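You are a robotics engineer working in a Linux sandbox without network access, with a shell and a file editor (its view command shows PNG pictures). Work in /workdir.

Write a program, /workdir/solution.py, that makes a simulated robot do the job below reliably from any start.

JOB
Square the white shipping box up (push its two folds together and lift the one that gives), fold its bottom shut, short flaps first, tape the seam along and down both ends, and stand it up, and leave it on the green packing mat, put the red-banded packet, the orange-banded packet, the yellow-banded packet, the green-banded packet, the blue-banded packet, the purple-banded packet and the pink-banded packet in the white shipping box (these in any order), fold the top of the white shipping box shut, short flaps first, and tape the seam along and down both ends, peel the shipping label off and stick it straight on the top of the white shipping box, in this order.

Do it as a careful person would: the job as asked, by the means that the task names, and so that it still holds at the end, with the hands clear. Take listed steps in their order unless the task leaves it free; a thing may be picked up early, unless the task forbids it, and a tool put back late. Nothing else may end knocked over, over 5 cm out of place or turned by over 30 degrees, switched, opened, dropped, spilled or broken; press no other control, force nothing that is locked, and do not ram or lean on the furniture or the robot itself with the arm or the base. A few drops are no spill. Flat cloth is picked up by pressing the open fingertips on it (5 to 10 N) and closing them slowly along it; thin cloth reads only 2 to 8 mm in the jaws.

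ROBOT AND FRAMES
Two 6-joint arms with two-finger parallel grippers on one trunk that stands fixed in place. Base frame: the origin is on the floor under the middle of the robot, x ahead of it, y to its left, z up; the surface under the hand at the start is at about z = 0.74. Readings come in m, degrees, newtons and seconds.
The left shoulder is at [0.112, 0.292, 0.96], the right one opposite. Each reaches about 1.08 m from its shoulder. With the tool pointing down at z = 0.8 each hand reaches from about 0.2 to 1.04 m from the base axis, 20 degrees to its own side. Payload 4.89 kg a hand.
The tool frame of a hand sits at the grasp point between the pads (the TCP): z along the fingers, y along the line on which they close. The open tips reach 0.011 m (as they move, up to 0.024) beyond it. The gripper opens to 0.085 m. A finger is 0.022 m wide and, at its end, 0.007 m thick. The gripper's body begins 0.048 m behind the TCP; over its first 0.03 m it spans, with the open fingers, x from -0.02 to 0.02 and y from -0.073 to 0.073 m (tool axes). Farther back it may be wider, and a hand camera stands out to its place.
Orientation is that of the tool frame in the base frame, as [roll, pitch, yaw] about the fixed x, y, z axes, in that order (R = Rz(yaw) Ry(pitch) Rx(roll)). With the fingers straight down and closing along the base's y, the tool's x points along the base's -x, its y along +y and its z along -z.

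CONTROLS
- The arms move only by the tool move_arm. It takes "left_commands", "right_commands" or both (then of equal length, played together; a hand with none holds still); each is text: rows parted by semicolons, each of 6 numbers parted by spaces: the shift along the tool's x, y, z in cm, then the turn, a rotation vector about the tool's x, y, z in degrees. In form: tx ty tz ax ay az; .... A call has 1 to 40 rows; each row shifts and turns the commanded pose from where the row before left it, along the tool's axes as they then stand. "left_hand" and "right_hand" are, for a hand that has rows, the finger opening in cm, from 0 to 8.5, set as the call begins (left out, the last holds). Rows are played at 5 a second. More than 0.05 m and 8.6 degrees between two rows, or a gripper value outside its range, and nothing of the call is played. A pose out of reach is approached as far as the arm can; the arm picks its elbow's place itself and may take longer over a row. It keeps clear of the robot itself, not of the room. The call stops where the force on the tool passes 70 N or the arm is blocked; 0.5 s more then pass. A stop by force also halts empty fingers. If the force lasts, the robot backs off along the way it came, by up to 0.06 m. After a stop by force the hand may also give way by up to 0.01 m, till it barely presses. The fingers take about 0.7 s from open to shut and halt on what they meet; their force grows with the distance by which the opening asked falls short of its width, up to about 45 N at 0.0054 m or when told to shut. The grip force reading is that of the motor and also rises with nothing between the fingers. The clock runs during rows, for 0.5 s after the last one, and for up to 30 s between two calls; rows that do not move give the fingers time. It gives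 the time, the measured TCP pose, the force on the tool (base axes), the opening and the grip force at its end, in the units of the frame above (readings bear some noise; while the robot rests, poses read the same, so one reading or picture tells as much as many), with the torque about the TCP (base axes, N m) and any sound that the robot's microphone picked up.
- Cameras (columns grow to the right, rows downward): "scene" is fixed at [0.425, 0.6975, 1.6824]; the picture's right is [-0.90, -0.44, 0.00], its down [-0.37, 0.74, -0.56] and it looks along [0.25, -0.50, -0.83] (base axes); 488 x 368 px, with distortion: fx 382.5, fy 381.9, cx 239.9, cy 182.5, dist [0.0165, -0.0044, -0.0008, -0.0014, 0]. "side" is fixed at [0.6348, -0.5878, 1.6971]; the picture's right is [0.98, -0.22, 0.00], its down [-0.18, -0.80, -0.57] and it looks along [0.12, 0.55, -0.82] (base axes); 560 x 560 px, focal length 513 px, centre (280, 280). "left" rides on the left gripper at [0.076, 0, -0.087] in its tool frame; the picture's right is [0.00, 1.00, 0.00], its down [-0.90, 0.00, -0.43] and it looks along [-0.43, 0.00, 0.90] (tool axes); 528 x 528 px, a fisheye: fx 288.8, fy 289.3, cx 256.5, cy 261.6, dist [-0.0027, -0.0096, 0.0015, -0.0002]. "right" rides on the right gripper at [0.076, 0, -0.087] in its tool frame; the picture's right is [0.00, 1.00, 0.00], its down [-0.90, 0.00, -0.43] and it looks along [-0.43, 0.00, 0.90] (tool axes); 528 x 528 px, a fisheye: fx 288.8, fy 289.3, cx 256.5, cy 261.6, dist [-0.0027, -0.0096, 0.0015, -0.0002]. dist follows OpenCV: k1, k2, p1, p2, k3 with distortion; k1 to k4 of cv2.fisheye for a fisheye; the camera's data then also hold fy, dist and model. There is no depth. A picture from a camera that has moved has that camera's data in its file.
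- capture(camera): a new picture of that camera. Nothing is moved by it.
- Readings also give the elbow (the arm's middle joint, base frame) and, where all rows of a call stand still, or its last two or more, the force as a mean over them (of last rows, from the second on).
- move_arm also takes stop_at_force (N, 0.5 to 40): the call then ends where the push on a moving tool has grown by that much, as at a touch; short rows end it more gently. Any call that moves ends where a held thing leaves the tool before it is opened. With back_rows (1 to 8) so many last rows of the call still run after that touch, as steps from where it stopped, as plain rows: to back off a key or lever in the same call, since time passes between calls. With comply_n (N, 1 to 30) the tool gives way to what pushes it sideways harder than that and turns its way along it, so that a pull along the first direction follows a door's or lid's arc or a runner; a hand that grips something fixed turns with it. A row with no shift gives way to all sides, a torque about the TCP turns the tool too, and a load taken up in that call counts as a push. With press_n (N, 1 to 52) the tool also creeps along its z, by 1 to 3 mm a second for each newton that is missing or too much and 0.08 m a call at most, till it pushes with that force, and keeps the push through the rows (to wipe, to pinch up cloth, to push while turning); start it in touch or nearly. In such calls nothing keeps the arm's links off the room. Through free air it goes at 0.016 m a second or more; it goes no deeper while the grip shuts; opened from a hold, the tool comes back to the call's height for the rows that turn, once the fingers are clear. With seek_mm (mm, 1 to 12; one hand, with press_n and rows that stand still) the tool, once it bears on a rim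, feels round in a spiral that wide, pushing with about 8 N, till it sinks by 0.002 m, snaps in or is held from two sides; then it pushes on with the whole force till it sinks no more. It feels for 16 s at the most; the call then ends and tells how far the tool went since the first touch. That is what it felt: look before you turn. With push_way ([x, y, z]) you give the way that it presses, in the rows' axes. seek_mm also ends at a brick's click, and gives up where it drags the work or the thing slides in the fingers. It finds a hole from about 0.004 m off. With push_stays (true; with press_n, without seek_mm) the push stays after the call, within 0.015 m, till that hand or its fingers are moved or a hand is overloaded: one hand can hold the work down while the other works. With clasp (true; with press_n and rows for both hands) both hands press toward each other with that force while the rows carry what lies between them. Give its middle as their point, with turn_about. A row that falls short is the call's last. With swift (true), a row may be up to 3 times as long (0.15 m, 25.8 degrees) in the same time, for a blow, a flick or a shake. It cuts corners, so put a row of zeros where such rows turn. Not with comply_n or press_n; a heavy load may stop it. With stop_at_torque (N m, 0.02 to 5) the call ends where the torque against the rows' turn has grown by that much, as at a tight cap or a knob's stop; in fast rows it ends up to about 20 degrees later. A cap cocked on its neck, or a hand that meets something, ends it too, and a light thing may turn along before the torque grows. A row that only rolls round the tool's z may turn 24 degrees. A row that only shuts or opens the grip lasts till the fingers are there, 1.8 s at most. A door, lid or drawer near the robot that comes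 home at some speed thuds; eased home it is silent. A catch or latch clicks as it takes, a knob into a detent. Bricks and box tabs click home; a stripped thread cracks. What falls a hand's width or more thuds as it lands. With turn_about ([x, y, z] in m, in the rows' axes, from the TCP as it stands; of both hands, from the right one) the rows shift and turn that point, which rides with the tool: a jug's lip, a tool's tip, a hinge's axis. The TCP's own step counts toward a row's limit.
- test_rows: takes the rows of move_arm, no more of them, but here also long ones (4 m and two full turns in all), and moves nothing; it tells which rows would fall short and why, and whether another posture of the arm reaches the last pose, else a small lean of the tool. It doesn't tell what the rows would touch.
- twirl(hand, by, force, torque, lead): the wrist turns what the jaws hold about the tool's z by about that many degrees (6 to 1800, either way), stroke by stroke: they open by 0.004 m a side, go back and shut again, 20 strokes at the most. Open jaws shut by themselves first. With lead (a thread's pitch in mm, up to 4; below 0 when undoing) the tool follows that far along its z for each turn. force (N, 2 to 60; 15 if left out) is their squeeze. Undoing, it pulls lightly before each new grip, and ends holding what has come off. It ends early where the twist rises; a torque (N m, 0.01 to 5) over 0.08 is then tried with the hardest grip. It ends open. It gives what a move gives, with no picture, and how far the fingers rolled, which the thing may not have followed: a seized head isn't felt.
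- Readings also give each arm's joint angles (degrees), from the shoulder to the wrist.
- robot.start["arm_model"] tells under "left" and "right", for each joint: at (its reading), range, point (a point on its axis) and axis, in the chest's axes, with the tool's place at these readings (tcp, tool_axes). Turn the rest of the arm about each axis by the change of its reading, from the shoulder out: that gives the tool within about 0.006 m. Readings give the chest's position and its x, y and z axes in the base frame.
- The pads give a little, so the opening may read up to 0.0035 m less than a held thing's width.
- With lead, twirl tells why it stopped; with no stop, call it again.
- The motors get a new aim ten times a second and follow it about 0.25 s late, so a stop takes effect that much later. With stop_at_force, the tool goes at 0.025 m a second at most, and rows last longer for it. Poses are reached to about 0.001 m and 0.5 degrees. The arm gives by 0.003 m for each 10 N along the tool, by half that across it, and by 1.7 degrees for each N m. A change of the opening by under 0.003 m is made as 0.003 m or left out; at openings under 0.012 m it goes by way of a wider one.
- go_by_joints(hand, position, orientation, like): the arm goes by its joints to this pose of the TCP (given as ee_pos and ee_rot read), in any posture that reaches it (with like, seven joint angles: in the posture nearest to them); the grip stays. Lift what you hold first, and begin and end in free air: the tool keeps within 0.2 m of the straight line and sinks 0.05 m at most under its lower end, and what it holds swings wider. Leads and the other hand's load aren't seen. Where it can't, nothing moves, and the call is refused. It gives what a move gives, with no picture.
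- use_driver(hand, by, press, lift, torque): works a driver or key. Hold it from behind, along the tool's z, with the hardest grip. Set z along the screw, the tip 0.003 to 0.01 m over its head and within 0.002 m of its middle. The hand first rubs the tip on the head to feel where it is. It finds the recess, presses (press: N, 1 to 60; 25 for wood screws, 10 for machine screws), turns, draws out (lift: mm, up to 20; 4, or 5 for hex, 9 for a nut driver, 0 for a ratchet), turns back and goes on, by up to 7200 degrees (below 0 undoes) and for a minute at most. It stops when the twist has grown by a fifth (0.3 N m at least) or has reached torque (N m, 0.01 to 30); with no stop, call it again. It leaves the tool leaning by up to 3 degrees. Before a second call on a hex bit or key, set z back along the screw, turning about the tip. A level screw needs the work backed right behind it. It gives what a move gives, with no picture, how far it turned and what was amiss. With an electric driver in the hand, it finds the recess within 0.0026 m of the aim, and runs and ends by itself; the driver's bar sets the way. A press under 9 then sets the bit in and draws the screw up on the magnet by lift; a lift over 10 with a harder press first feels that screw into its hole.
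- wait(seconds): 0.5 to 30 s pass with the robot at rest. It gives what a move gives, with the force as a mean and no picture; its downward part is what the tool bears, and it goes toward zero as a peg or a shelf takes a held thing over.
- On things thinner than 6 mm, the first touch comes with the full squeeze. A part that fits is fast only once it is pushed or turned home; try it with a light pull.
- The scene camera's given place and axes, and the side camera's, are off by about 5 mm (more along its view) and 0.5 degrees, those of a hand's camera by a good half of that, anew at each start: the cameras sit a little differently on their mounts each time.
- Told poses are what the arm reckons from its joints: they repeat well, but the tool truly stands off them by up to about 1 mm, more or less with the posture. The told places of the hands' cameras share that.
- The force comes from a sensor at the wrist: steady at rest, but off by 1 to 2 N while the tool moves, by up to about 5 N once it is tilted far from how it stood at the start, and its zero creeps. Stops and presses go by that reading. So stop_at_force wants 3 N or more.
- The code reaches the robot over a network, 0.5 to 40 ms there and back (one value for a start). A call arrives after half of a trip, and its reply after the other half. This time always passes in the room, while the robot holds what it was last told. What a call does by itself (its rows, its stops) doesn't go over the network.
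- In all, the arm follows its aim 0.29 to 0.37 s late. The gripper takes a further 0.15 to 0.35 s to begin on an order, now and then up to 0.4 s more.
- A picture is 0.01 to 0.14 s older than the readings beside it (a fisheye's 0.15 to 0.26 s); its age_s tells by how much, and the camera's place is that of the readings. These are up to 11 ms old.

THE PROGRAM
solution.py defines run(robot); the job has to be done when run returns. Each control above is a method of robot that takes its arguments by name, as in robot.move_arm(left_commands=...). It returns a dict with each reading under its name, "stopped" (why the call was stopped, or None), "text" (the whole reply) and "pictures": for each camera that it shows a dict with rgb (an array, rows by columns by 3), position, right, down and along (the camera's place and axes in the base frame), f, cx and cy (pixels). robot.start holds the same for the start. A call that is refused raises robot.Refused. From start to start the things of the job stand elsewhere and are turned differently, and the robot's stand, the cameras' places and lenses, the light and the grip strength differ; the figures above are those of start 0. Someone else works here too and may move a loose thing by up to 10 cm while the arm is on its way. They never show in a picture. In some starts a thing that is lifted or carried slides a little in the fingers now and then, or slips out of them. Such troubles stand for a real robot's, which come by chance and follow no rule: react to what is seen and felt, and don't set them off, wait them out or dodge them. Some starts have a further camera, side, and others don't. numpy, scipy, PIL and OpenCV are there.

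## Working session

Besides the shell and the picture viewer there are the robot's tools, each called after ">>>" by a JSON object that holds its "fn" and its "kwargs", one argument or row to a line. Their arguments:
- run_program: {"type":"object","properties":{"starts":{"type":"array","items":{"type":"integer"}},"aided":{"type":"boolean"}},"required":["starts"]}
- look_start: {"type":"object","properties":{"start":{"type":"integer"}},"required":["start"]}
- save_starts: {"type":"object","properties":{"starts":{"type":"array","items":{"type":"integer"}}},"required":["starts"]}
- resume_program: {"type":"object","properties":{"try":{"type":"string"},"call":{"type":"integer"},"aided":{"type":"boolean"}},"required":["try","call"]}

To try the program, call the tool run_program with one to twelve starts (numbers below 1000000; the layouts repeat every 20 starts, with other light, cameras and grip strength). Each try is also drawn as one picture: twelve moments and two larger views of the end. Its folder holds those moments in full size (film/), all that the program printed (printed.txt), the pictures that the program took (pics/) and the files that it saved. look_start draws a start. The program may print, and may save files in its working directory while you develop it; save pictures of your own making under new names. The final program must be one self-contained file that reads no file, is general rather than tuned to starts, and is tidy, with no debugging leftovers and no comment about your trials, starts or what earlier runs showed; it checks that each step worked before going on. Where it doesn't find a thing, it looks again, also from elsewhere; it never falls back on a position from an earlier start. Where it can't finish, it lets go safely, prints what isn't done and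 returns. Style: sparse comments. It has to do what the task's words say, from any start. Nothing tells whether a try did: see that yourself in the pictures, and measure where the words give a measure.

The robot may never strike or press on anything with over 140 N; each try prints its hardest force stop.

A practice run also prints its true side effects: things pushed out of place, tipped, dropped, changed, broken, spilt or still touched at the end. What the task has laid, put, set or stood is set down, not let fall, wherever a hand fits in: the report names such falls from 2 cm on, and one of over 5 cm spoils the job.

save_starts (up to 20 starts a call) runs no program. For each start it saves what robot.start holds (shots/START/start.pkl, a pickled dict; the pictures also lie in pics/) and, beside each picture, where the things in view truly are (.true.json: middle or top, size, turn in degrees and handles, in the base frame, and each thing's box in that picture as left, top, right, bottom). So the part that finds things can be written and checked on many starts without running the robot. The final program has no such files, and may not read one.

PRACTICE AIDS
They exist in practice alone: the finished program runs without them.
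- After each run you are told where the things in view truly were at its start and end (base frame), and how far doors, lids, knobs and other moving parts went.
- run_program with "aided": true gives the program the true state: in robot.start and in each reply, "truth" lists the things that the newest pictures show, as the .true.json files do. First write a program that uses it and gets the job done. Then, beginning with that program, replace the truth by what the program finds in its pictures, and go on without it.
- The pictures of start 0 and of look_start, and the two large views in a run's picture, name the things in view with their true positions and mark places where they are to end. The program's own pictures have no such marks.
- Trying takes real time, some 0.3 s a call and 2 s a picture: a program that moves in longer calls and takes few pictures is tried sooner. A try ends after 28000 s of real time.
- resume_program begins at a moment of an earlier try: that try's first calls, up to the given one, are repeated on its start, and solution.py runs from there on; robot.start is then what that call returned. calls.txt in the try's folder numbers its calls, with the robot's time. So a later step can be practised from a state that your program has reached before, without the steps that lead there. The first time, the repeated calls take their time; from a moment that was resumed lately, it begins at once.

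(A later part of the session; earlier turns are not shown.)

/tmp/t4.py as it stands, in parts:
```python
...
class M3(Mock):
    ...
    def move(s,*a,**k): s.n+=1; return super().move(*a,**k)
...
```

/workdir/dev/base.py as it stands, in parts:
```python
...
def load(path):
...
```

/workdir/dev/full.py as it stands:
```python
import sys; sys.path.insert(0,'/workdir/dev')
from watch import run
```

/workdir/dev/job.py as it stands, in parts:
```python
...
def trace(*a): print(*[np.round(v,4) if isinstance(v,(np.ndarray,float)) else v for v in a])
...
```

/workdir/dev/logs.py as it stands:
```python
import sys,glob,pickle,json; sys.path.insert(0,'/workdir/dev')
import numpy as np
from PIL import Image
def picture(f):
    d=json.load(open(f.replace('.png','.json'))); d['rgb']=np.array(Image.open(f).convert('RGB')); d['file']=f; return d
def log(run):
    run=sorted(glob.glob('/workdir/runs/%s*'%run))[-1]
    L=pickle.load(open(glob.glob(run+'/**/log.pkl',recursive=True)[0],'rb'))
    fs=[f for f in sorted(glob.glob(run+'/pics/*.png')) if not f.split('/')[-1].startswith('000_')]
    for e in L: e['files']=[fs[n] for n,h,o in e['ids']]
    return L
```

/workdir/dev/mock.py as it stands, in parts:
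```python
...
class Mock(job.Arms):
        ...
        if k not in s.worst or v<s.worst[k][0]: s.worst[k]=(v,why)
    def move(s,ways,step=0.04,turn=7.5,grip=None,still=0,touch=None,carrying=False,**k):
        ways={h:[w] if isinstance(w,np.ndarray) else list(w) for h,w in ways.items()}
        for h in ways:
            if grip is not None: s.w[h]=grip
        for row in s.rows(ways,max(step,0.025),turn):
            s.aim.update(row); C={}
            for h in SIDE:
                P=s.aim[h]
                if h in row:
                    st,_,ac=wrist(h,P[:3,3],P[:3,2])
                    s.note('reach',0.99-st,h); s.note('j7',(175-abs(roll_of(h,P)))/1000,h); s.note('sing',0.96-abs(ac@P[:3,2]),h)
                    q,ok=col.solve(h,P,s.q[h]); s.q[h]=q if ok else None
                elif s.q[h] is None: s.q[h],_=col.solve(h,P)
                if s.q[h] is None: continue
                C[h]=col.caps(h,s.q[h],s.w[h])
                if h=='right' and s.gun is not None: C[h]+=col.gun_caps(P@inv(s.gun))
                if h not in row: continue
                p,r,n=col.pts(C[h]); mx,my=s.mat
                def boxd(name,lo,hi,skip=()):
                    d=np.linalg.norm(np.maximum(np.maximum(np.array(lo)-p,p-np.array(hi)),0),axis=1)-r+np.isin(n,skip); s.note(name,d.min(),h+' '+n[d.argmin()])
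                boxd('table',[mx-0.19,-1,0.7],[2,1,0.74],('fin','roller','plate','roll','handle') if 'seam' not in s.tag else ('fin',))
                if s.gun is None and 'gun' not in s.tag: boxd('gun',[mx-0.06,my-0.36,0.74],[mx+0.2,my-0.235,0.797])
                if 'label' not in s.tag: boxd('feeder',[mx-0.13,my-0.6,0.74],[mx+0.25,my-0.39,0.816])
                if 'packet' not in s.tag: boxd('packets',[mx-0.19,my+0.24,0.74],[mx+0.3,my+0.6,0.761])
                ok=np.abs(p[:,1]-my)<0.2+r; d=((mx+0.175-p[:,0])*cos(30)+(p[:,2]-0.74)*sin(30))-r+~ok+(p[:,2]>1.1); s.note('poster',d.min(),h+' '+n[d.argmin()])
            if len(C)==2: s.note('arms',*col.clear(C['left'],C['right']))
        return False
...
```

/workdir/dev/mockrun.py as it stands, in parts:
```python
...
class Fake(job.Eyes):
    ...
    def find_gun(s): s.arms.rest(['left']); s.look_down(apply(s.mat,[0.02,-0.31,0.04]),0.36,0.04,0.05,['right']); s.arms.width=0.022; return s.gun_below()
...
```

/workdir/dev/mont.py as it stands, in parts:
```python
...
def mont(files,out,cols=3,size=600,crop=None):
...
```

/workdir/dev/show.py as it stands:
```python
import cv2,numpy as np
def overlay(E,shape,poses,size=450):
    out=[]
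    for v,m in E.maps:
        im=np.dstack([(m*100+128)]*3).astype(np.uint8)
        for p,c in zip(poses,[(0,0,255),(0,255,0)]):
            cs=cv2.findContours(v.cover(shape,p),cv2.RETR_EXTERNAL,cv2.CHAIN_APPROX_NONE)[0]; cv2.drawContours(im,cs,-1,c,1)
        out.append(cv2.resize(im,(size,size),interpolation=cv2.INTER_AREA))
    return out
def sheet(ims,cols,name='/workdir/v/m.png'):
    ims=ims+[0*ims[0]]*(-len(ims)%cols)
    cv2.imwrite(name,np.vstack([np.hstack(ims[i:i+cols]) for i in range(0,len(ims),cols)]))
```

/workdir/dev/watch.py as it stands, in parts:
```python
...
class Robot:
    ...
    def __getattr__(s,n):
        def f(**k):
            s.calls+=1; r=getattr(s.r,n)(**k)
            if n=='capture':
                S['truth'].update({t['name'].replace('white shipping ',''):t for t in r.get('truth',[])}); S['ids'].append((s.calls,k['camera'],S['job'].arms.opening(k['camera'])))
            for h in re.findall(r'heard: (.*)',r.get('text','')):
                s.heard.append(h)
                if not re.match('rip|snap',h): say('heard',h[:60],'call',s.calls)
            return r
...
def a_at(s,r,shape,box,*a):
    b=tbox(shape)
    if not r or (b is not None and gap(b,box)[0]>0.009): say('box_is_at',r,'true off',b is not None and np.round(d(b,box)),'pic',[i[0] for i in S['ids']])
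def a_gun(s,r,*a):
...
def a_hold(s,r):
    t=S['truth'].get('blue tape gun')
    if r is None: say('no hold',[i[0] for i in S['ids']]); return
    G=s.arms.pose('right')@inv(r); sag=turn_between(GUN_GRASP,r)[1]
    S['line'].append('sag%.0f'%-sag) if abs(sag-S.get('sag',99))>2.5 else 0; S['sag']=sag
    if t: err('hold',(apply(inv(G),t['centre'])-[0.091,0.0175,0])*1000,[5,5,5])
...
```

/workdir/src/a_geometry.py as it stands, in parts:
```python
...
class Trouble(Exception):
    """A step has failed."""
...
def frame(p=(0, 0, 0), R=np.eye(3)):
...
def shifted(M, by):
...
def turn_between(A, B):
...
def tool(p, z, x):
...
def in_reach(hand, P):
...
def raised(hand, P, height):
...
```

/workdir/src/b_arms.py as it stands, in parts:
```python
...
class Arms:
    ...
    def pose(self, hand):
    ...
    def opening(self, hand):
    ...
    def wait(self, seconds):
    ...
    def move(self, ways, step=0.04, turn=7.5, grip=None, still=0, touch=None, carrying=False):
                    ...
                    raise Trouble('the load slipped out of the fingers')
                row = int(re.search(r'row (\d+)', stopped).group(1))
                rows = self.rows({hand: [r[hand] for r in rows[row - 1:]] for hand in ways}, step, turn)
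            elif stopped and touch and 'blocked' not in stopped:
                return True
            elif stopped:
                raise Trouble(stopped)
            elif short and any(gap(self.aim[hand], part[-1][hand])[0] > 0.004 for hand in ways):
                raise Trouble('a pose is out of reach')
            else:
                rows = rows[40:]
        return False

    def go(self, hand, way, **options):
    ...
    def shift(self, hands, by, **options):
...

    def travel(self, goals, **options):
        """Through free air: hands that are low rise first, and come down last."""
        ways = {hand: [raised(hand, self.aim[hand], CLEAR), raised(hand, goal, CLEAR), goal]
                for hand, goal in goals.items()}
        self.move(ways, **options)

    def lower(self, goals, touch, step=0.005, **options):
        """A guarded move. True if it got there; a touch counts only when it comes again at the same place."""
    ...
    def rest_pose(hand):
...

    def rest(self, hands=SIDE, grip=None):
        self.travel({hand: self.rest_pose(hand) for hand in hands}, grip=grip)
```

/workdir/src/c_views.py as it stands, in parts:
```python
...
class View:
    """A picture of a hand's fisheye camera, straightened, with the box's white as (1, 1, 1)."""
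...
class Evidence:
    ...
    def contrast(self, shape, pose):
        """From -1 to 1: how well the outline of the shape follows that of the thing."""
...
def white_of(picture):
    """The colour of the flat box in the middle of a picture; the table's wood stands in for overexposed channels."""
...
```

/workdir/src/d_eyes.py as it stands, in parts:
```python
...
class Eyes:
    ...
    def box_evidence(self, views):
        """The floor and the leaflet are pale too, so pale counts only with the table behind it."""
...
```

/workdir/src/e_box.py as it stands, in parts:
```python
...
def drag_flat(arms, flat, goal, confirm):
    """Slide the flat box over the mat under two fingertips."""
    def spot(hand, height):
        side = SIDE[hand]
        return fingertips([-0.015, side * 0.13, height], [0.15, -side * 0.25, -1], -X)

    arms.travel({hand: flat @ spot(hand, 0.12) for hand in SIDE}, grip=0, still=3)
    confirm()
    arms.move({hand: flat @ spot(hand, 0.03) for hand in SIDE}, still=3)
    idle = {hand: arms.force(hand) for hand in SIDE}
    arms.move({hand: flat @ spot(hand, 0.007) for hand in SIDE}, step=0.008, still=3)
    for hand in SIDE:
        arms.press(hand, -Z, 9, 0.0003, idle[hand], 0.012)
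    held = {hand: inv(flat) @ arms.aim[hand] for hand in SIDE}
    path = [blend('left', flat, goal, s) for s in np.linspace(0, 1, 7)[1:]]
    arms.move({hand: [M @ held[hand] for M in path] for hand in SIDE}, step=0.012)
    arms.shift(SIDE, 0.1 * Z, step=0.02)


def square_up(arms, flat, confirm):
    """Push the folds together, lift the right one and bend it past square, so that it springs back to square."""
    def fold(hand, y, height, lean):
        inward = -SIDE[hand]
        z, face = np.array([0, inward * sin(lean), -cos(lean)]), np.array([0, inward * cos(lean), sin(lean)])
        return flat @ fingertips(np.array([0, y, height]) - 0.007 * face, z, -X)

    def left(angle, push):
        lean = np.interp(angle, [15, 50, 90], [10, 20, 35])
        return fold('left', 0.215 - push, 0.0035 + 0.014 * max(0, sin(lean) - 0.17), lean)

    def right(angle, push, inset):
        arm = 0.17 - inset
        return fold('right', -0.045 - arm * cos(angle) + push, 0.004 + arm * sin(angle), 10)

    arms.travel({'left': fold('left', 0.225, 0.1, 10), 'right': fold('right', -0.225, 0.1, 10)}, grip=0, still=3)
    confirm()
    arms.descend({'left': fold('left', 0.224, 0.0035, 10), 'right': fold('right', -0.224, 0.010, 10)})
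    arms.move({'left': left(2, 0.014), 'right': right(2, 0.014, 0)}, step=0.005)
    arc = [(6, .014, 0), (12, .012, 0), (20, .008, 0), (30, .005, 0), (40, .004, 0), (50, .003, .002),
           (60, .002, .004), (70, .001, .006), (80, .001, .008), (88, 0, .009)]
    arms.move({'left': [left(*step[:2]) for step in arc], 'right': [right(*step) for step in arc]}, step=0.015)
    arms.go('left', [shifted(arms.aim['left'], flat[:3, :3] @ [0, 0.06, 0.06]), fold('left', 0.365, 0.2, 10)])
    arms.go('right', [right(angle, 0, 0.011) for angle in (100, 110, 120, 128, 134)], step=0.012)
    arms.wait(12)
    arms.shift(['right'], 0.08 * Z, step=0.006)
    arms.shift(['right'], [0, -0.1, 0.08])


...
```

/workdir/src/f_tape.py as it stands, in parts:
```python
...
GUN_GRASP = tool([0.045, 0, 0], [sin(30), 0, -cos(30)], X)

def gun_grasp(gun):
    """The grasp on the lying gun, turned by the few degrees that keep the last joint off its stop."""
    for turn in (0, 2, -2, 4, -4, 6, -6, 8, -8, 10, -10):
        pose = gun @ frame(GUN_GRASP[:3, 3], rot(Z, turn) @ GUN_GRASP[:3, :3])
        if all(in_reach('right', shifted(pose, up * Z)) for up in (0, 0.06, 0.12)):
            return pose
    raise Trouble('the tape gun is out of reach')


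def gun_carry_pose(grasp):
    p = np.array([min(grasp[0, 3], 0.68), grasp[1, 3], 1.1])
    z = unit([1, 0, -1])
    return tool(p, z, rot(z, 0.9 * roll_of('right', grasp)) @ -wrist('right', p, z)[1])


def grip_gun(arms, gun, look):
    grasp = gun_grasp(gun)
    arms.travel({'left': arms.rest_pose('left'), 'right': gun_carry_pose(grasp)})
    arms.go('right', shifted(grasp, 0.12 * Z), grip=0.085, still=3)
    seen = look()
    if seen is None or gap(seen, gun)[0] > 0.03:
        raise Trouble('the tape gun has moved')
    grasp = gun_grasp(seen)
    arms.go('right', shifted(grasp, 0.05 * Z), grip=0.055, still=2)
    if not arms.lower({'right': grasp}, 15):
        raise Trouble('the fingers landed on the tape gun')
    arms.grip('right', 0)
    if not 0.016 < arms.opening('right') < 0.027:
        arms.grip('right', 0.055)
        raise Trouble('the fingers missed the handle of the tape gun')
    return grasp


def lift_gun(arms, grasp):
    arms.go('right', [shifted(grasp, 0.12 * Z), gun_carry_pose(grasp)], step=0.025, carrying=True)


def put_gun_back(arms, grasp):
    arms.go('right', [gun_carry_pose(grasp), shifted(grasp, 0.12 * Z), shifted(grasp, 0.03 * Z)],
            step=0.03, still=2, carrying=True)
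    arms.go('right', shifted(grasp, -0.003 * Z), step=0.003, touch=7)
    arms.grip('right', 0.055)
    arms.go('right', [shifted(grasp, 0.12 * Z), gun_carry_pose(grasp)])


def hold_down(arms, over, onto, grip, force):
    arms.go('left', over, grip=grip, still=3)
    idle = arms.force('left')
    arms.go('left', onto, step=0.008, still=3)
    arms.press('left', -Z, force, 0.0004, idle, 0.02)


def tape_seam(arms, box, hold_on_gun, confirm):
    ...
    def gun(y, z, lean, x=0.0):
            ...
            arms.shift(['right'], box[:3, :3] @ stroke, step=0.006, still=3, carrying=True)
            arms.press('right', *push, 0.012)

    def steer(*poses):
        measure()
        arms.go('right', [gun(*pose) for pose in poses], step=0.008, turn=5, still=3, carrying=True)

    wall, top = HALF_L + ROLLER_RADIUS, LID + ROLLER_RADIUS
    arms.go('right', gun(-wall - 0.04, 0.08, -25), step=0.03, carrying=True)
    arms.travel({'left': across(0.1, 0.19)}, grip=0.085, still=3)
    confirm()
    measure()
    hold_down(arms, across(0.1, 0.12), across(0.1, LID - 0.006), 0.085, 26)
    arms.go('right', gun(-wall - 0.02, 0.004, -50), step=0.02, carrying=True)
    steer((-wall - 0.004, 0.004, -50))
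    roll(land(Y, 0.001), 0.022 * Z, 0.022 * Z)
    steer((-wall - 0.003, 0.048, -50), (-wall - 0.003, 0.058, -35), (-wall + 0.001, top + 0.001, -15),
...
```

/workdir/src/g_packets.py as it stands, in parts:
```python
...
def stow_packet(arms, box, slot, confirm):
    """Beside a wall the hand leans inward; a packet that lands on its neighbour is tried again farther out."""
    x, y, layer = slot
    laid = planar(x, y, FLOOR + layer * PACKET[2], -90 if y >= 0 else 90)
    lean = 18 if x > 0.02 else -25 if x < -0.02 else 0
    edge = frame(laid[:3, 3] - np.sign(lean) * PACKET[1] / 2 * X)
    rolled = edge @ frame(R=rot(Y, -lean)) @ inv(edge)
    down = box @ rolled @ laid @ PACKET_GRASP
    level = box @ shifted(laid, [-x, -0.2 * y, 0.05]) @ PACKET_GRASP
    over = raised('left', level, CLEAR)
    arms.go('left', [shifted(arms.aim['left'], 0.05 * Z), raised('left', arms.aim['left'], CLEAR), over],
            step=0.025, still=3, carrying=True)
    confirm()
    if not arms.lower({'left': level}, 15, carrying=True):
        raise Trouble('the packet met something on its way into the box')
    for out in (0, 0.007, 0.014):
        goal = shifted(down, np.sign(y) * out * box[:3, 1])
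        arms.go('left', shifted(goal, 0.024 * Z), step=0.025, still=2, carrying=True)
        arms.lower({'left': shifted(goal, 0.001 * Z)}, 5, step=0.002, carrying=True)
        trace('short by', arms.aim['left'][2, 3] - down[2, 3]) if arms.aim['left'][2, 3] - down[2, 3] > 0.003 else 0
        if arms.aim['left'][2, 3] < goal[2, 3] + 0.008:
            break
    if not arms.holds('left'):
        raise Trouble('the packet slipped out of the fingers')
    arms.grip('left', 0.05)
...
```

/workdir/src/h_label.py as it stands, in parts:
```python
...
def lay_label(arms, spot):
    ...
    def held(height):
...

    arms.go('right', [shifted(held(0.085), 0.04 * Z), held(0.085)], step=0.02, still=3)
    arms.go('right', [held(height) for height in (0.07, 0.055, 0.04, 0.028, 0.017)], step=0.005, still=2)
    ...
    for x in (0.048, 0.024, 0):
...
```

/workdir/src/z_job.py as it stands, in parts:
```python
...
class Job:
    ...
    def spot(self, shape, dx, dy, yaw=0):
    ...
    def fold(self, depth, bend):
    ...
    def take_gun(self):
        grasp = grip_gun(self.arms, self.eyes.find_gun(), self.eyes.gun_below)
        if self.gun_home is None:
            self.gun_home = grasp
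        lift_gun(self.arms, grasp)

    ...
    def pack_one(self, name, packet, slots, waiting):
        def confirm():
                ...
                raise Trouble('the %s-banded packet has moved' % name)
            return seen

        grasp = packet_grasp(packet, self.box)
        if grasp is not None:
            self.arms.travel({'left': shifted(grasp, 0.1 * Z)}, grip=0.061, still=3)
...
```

```bash
cd /workdir && cat > solution.py <<'E'
import sys; sys.path.insert(0,'/workdir/dev')
from job import *
def run(robot):
    arms=Arms(robot); rng=np.random.default_rng(0)
    def rep(t):
        print(t,*[(((arms.pose(h)-arms.aim[h])[:3,3]*1000).round(1).tolist(),(arms.aim[h][:3,:3]@turn_between(arms.aim[h],arms.pose(h))).round(2).tolist()) for h in SIDE])
    arms.move(dict(arms.aim),still=3); rep('s')
    for i in range(7):
        g={h:tool([rng.uniform(.55,.75),SIDE[h]*rng.uniform(.2,.3),rng.uniform(.9,1.1)],[rng.uniform(0,.4),-SIDE[h]*rng.uniform(0,.6),-1],[-1,rng.uniform(-1,1),0]) for h in SIDE}
        arms.travel(g,still=3); rep(i)
        if i%3==0: arms.wait(2); rep('w')
        if i%3==1: arms.shift(SIDE,-0.05*Z,step=0.005,still=2); rep('d')
E
```

```text
(no output)
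```

>>> {"fn": "run_program", "kwargs": {
  "starts": [0],
  "aided": true
}}

```text
start 0: the program ran to its end; ended at 42 s after 13 calls; force stops 0; side effects: none; picture: runs/048_start0/film.png
truly, at the start (base frame, m): white shipping box middle [0.74, 0.135, 0.742], turned -90.0 degrees; green packing mat top [0.748, 0.05, 0.74], turned 90.0 degrees; red-banded packet middle [0.609, 0.363, 0.75], turned -157.0 degrees; white shipping box inside top [0.695, 0.135, 0.828], turned -90.0 degrees; orange-banded packet middle [0.72, 0.345, 0.75], turned -92.0 degrees; yellow-banded packet middle [0.846, 0.328, 0.75], turned 8.0 degrees; green-banded packet middle [0.919, 0.456, 0.75], turned 60.0 degrees; blue-banded packet middle [0.605, 0.477, 0.75], turned -121.0 degrees; purple-banded packet middle [0.745, 0.571, 0.75], turned -177.0 degrees; pink-banded packet middle [0.802, 0.459, 0.75], turned -40.0 degrees; shipping label middle [0.798, -0.415, 0.815], turned -90.0 degrees; white shipping box back bottom flap middle [0.646, -0.035, 0.752], turned to 0.0 degrees (shut 90.0, open 0.0); white shipping box right bottom flap middle [0.65, -0.08, 0.745], turned to -0.0 degrees (shut 90.0, open 0.0); white shipping box front bottom flap middle [0.646, 0.135, 0.742], turned to 0.0 degrees (shut 90.0, open 0.0); white shipping box back wall middle [0.74, -0.035, 0.752], turned to 178.0 degrees (shut 90.0, open 0.0); white shipping box right wall middle [0.74, -0.08, 0.745], turned to 2.0 degrees (shut 90.0, open 0.0)
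truly, at the end (base frame, m): white shipping box middle [0.74, 0.135, 0.742], turned -90.0 degrees; green packing mat top [0.748, 0.05, 0.74], turned 90.0 degrees; red-banded packet middle [0.609, 0.363, 0.75], turned -157.0 degrees; white shipping box inside top [0.695, 0.135, 0.828], turned -90.0 degrees; orange-banded packet middle [0.72, 0.345, 0.75], turned -92.0 degrees; yellow-banded packet middle [0.846, 0.328, 0.75], turned 8.0 degrees; green-banded packet middle [0.919, 0.456, 0.75], turned 60.0 degrees; blue-banded packet middle [0.605, 0.477, 0.75], turned -121.0 degrees; purple-banded packet middle [0.745, 0.571, 0.75], turned -177.0 degrees; pink-banded packet middle [0.802, 0.459, 0.75], turned -40.0 degrees; shipping label middle [0.798, -0.415, 0.815], turned -90.0 degrees; white shipping box left bottom flap middle [0.65, 0.18, 0.749], turned to 0.0 degrees (shut 90.0, open 0.0); blue tape gun middle [0.764, -0.26, 0.769], turned 0.0 degrees; white shipping box left wall middle [0.74, 0.18, 0.749], turned to 2.0 degrees (shut 90.0, open 0.0); white shipping box front bottom flap middle [0.646, 0.135, 0.742], turned to 0.0 degrees (shut 90.0, open 0.0); label feeder middle [0.821, -0.415, 0.777], turned -90.0 degrees
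truly, parts that move: white shipping box back bottom flap turns from 90 (shut) to 0 (open) degrees: 0 at the start, 0 to 0 on the way, 0 at the end; white shipping box right bottom flap turns from 90 (shut) to 0 (open) degrees: -0 at the start, -0 to -0 on the way, -0 at the end; white shipping box front bottom flap turns from 90 (shut) to 0 (open) degrees: 0 at the start, 0 to 0 on the way, 0 at the end; white shipping box back wall turns from 90 (shut) to 0 (open) degrees: 178 at the start, 178 to 178 on the way, 178 at the end; white shipping box right wall turns from 90 (shut) to 0 (open) degrees: 2 at the start, 2 to 2 on the way, 2 at the end; white shipping box left bottom flap turns from 90 (shut) to 0 (open) degrees: 0 at the start, 0 to 0 on the way, 0 at the end; white shipping box left wall turns from 90 (shut) to 0 (open) degrees: 2 at the start, 2 to 2 on the way, 2 at the end; white shipping box left top flap turns from 90 (shut) to 0 (open) degrees: 0 at the start, 0 to 0 on the way, 0 at the end
s ([0.0, 0.0, 0.0], [0.0, 0.0, 0.0]) ([0.0, 0.0, 0.0], [0.0, 0.0, 0.0])
0 ([0.2, -0.3, 0.4], [-0.14, 0.12, -0.1]) ([0.1, 0.2, 0.1], [-0.11, 0.03, -0.09])
w ([0.2, -0.3, 0.4], [-0.22, 0.17, -0.13]) ([0.1, 0.3, 0.1], [-0.11, 0.03, -0.09])
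1 ([0.1, -0.3, -0.3], [-0.05, -0.09, 0.02]) ([-0.3, 0.1, 0.4], [-0.17, -0.11, 0.01])
d ([0.1, 0.2, 0.2], [-0.05, -0.09, 0.02]) ([0.1, 0.1, 0.5], [-0.17, -0.11, 0.01])
2 ([0.4, 0.1, 0.2], [-0.02, 0.04, 0.11]) ([0.0, -0.5, 0.7], [0.15, -0.2, -0.0])
3 ([0.1, 0.7, -0.2], [0.03, 0.11, 0.12]) ([-0.3, -0.6, 0.2], [-0.04, -0.08, 0.16])
w ([0.1, 0.7, -0.1], [0.03, 0.11, 0.12]) ([-0.3, -0.6, 0.2], [-0.04, -0.08, 0.16])
4 ([0.9, 0.3, -0.0], [0.11, -0.05, 0.21]) ([-0.3, -0.7, 0.4], [0.17, 0.06, -0.25])
d ([0.6, 0.2, 0.4], [0.11, -0.05, 0.21]) ([0.1, -0.6, 1.3], [0.17, 0.06, -0.25])
5 ([1.1, 0.4, 0.2], [0.06, -0.03, 0.12]) ([0.1, -0.7, 1.2], [-0.08, -0.13, 0.12])
6 ([0.9, 0.5, 0.2], [-0.12, -0.13, 0.01]) ([0.4, -0.8, 1.1], [0.14, 0.1, 0.04])
w ([0.9, 0.5, 0.2], [-0.12, -0.13, 0.11]) ([0.4, -0.8, 1.1], [0.14, 0.1, 0.04])
```

```bash
cd /workdir && cp dev/full.py solution.py && python3 - <<'E'
s=open('src/b_arms.py').read()
s=s.replace('''    def travel(self, goals, **options):
        """Through free air: hands that are low rise first, and come down last."""
        ways = {hand: [raised(hand, self.aim[hand], CLEAR), raised(hand, goal, CLEAR), goal]
                for hand, goal in goals.items()}
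        self.move(ways, **options)
''','''    def fly(self, ways, **options):
        """A move that ends at rest in free air, where the readings put right what adding up rows gets wrong."""
        self.move(ways, still=3, **options)
        self.aim.update({hand: self.pose(hand) for hand in ways})

    def travel(self, goals, **options):
        """Hands that are low rise first, and come down last."""
        self.fly({hand: [raised(hand, self.aim[hand], CLEAR), raised(hand, goal, CLEAR), goal]
                  for hand, goal in goals.items()}, **options)
''')
s=s.replace('''    def rest(self, hands=SIDE, grip=None):
        self.travel({hand: self.rest_pose(hand) for hand in hands}, grip=grip)
''','''    def rest(self, hands=SIDE, grip=None):
        if grip or any(gap(self.aim[hand], self.rest_pose(hand))[0] > 0.01 for hand in hands):
            self.travel({hand: self.rest_pose(hand) for hand in hands}, grip=grip)
''')
s=s.replace("raise Trouble('a pose is out of reach')","trace(self.reply['text'][:300])\n                raise Trouble('a pose is out of reach')")
open('src/b_arms.py','w').write(s)
import re,glob
for f in glob.glob('src/[d-z]_*.py'):
    s=open(f).read()
    s2=re.sub(r"(arms\.travel\((?:[^()]|\((?:[^()]|\((?:[^()]|\((?:[^()]|\([^()]*\))*\))*\))*\))*?),\s*still=3\)",r"\1)",s)
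    open(f,'w').write(s2)
s=open('src/e_box.py').read()
s=s.replace("    arms.move({hand: flat @ spot(hand, 0.03) for hand in SIDE}, still=3)","    arms.fly({hand: flat @ spot(hand, 0.03) for hand in SIDE})")
s=s.replace("0.004 + arm * sin(angle), 10)","np.interp(angle, [10, 50], [0.0025, 0.004]) + arm * sin(angle), 10)")
s=s.replace("fold('right', -0.224, 0.010, 10)})","fold('right', -0.224, 0.0084, 10)})")
open('src/e_box.py','w').write(s)
s=open('src/f_tape.py').read()
s=s.replace("    arms.go('right', shifted(grasp, 0.12 * Z), grip=0.085, still=3)","    arms.fly({'right': shifted(grasp, 0.12 * Z)}, grip=0.085)")
s=s.replace("    arms.go('left', over, grip=grip, still=3)","    arms.fly({'left': over}, grip=grip)")
s=s.replace("    arms.go('right', gun(-wall - 0.04, 0.08, -25), step=0.03, carrying=True)","    arms.fly({'right': gun(-wall - 0.04, 0.08, -25)}, step=0.03, carrying=True)")
s=s.replace('''    arms.go('right', [gun_carry_pose(grasp), shifted(grasp, 0.12 * Z), shifted(grasp, 0.03 * Z)],
            step=0.03, still=2, carrying=True)
    arms.go('right', shifted(grasp, -0.003 * Z), step=0.003, touch=7)
''','''    arms.fly({'right': [gun_carry_pose(grasp), shifted(grasp, 0.12 * Z), shifted(grasp, 0.07 * Z)]}, step=0.03, carrying=True)
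    arms.lower({'right': shifted(grasp, -0.003 * Z)}, 9, step=0.003, carrying=True)
''')
a=s.index("def gun_grasp("); b=s.index("def gun_carry_pose(")
s=s[:a]+'''def gun_grasp(gun, about=GUN_GRASP[:3, 3]):
    """The grasp on the lying gun, turned by the few degrees that keep the last joint off its stop."""
    for turn in (0, 2, -2, *range(4, 20, 2)):
        pose = gun @ frame(about, rot(Z, turn)) @ frame(-about) @ GUN_GRASP
        if all(in_reach('right', shifted(pose, up * Z)) for up in (0, 0.06, 0.12)):
            return pose
    raise Trouble('the tape gun is out of reach')


'''+s[b:]
s=s.replace("    return grasp\n\n\ndef lift_gun","    return seen\n\n\ndef lift_gun")
s=s.replace("def lift_gun(arms, grasp):\n","def lift_gun(arms, gun):\n    grasp = gun_grasp(gun)\n")
s=s.replace("def put_gun_back(arms, grasp):\n","def put_gun_back(arms, gun):\n    grasp = gun_grasp(gun, ROLL * X)\n")
open('src/f_tape.py','w').write(s)
s=open('src/z_job.py').read()
s=s.replace('''        grasp = grip_gun(self.arms, self.eyes.find_gun(), self.eyes.gun_below)
        if self.gun_home is None:
            self.gun_home = grasp
        lift_gun(self.arms, grasp)''','''        gun = grip_gun(self.arms, self.eyes.find_gun(), self.eyes.gun_below)
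        if self.gun_home is None:
            self.gun_home = gun
        lift_gun(self.arms, gun)''')
open('src/z_job.py','w').write(s)
s=open('src/g_packets.py').read()
s=s.replace('''    arms.go('left', [shifted(arms.aim['left'], 0.05 * Z), raised('left', arms.aim['left'], CLEAR), over],
            step=0.025, still=3, carrying=True)''','''    arms.travel({'left': over}, step=0.025, carrying=True)''')
open('src/g_packets.py','w').write(s)
s=open('src/h_label.py').read()
s=s.replace("    arms.go('right', [shifted(held(0.085), 0.04 * Z), held(0.085)], step=0.02, still=3)","    arms.fly({'right': [shifted(held(0.085), 0.04 * Z), held(0.085)]}, step=0.02)")
open('src/h_label.py','w').write(s)
E
grep -n "travel(" src/*.py | grep still; grep -n -A1 "travel(" src/*.py | grep "still=3"; sed -i 's/def move(s,ways,step=0.04/def pose(s,h): return s.aim[h]\n    def move(s,ways,step=0.04/' dev/mock.py; python3 dev/mockrun.py 10 7 8
python3 - <<'E'
import sys,pickle; sys.path.insert(0,'/workdir/dev')
from job import *
from logs import *
from show import *
d='/workdir/runs/044_start0/'
L=pickle.load(open(d+'log.pkl','rb'))
print(sorted(glob.glob(d+'pics/*.png'))[:8])
E
```

```text
  drag [0.976 0.345]
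  drag [1.066 0.378]
7 [0.848, 0.05] up/carry:reach=-3(right) ft/carry:gun=-7(right kn) tt/carry:gun=-1(right fin) label:arms=-42(w2/cam2)
8 [0.698, -0.1] label:arms=-45(w2/cam2)
['/workdir/runs/044_start0/pics/000_left.png', '/workdir/runs/044_start0/pics/000_right.png', '/workdir/runs/044_start0/pics/000_scene.png', '/workdir/runs/044_start0/pics/000_side.png', '/workdir/runs/044_start0/pics/002_left.png', '/workdir/runs/044_start0/pics/003_right.png', '/workdir/runs/044_start0/pics/006_left.png', '/workdir/runs/044_start0/pics/007_right.png']
```

```bash
cd /workdir && python3 - <<'E'
s=open('dev/watch.py').read()
s=s.replace("S['ids'].append((s.calls,k['camera'],S['job'].arms.opening(k['camera'])))","S['ids'].append((S['n'],k['camera'],S['job'].arms.opening(k['camera']))); S['n']+=1")
s=s.replace("'sag%.0f'%-sag","'sag%.0f'%sag")
open('dev/watch.py','w').write(s)
open('dev/logs.py','w').write('''import sys,glob,pickle,json; sys.path.insert(0,'/workdir/dev')
import numpy as np
from PIL import Image
from job import *
def picture(f):
    d=json.load(open(f.replace('.png','.json'))); d['rgb']=np.array(Image.open(f).convert('RGB')); d['file']=f; return d
def folder(run): return sorted(glob.glob('/workdir/runs/%s'%(run if '_' in run else run+'*')))[-1]
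def files(run): return sorted((f for f in glob.glob(folder(run)+'/pics/*.png') if not f.split('/')[-1].startswith('000_')),key=lambda f:int(f.split('/')[-1].split('_')[0]))
def log(run): return [e for e in pickle.load(open(folder(run)+'/log.pkl','rb')) if e['kind']!='trace']
def entry(run,n): return [e for e in log(run) if n in [i[0] for i in e['ids']]][0]
class Still:
    def rest(s,h): pass
class Off(Eyes):
    """Eyes on the logged pictures of one entry."""
    def __init__(s,run):
        super().__init__(Still()); s.fs=files(run); s.white={h:white_of(picture(f)) for h,f in zip(SIDE,s.fs)}
    def at(s,e): s.e=e; s.mat=e['mat']; return s
    def views(s,h=None): return [View(picture(s.fs[n]),s.white[h],o) for n,h,o in s.e['ids']]
    def look_down(s,*a,**k): return s.views()
''')
open('dev/pic.py','w').write('''import sys; sys.path.insert(0,'/workdir/dev')
from logs import *
from mont import mont
fs=files(sys.argv[1]); ns=[int(n) for n in sys.argv[2].split(',')]
mont([fs[n] for n in ns],'/workdir/v/m.png',min(len(ns),int(sys.argv[3]) if len(sys.argv)>3 else 3),int(sys.argv[4]) if len(sys.argv)>4 else 480)
''')
E
python3 - <<'E'
import sys; sys.path.insert(0,'/workdir/dev')
from logs import *
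from show import *
run='044_start0'; L=log(run); E=Off(run)
calls=sorted({i[0] for e in L for i in e['ids']}); print(len(calls),len(E.fs))
for e in L: e['ids']=[(calls.index(n),h,o) for n,h,o in e['ids']]
ims=[]
for e in L:
    if e['kind']=='box_is_at' and len(e['ids'])==1 and 0.035<e['ids'][0][2]<0.05:
        E.at(e); V=E.views(); ev=E.box_evidence(V); sh,b=e['args'][:2]; p=ev.fit(sh,b,0.06); print(e['ids'][0][0],e['result'],np.round(gap(p,b),3),round(ev.contrast(sh,b),2))
        if not e['result'] or not ims: ims+=[cv2.resize(np.uint8(np.clip(V[0].rgb[...,::-1]*220,0,255)),(400,400))]+overlay(ev,sh,[b,p],400)
sheet(ims,4)
E
```

```text
131 139
78 True [0.035 4.5  ] 0.11
80 False [0.001 1.75 ] 0.66
85 True [0.005 0.75 ] 0.14
87 True [0.051 1.25 ] 0.23
89 True [0.005 0.25 ] 0.36
91 True [0. 0.] 0.0
94 True [0.004 1.   ] 0.51
```

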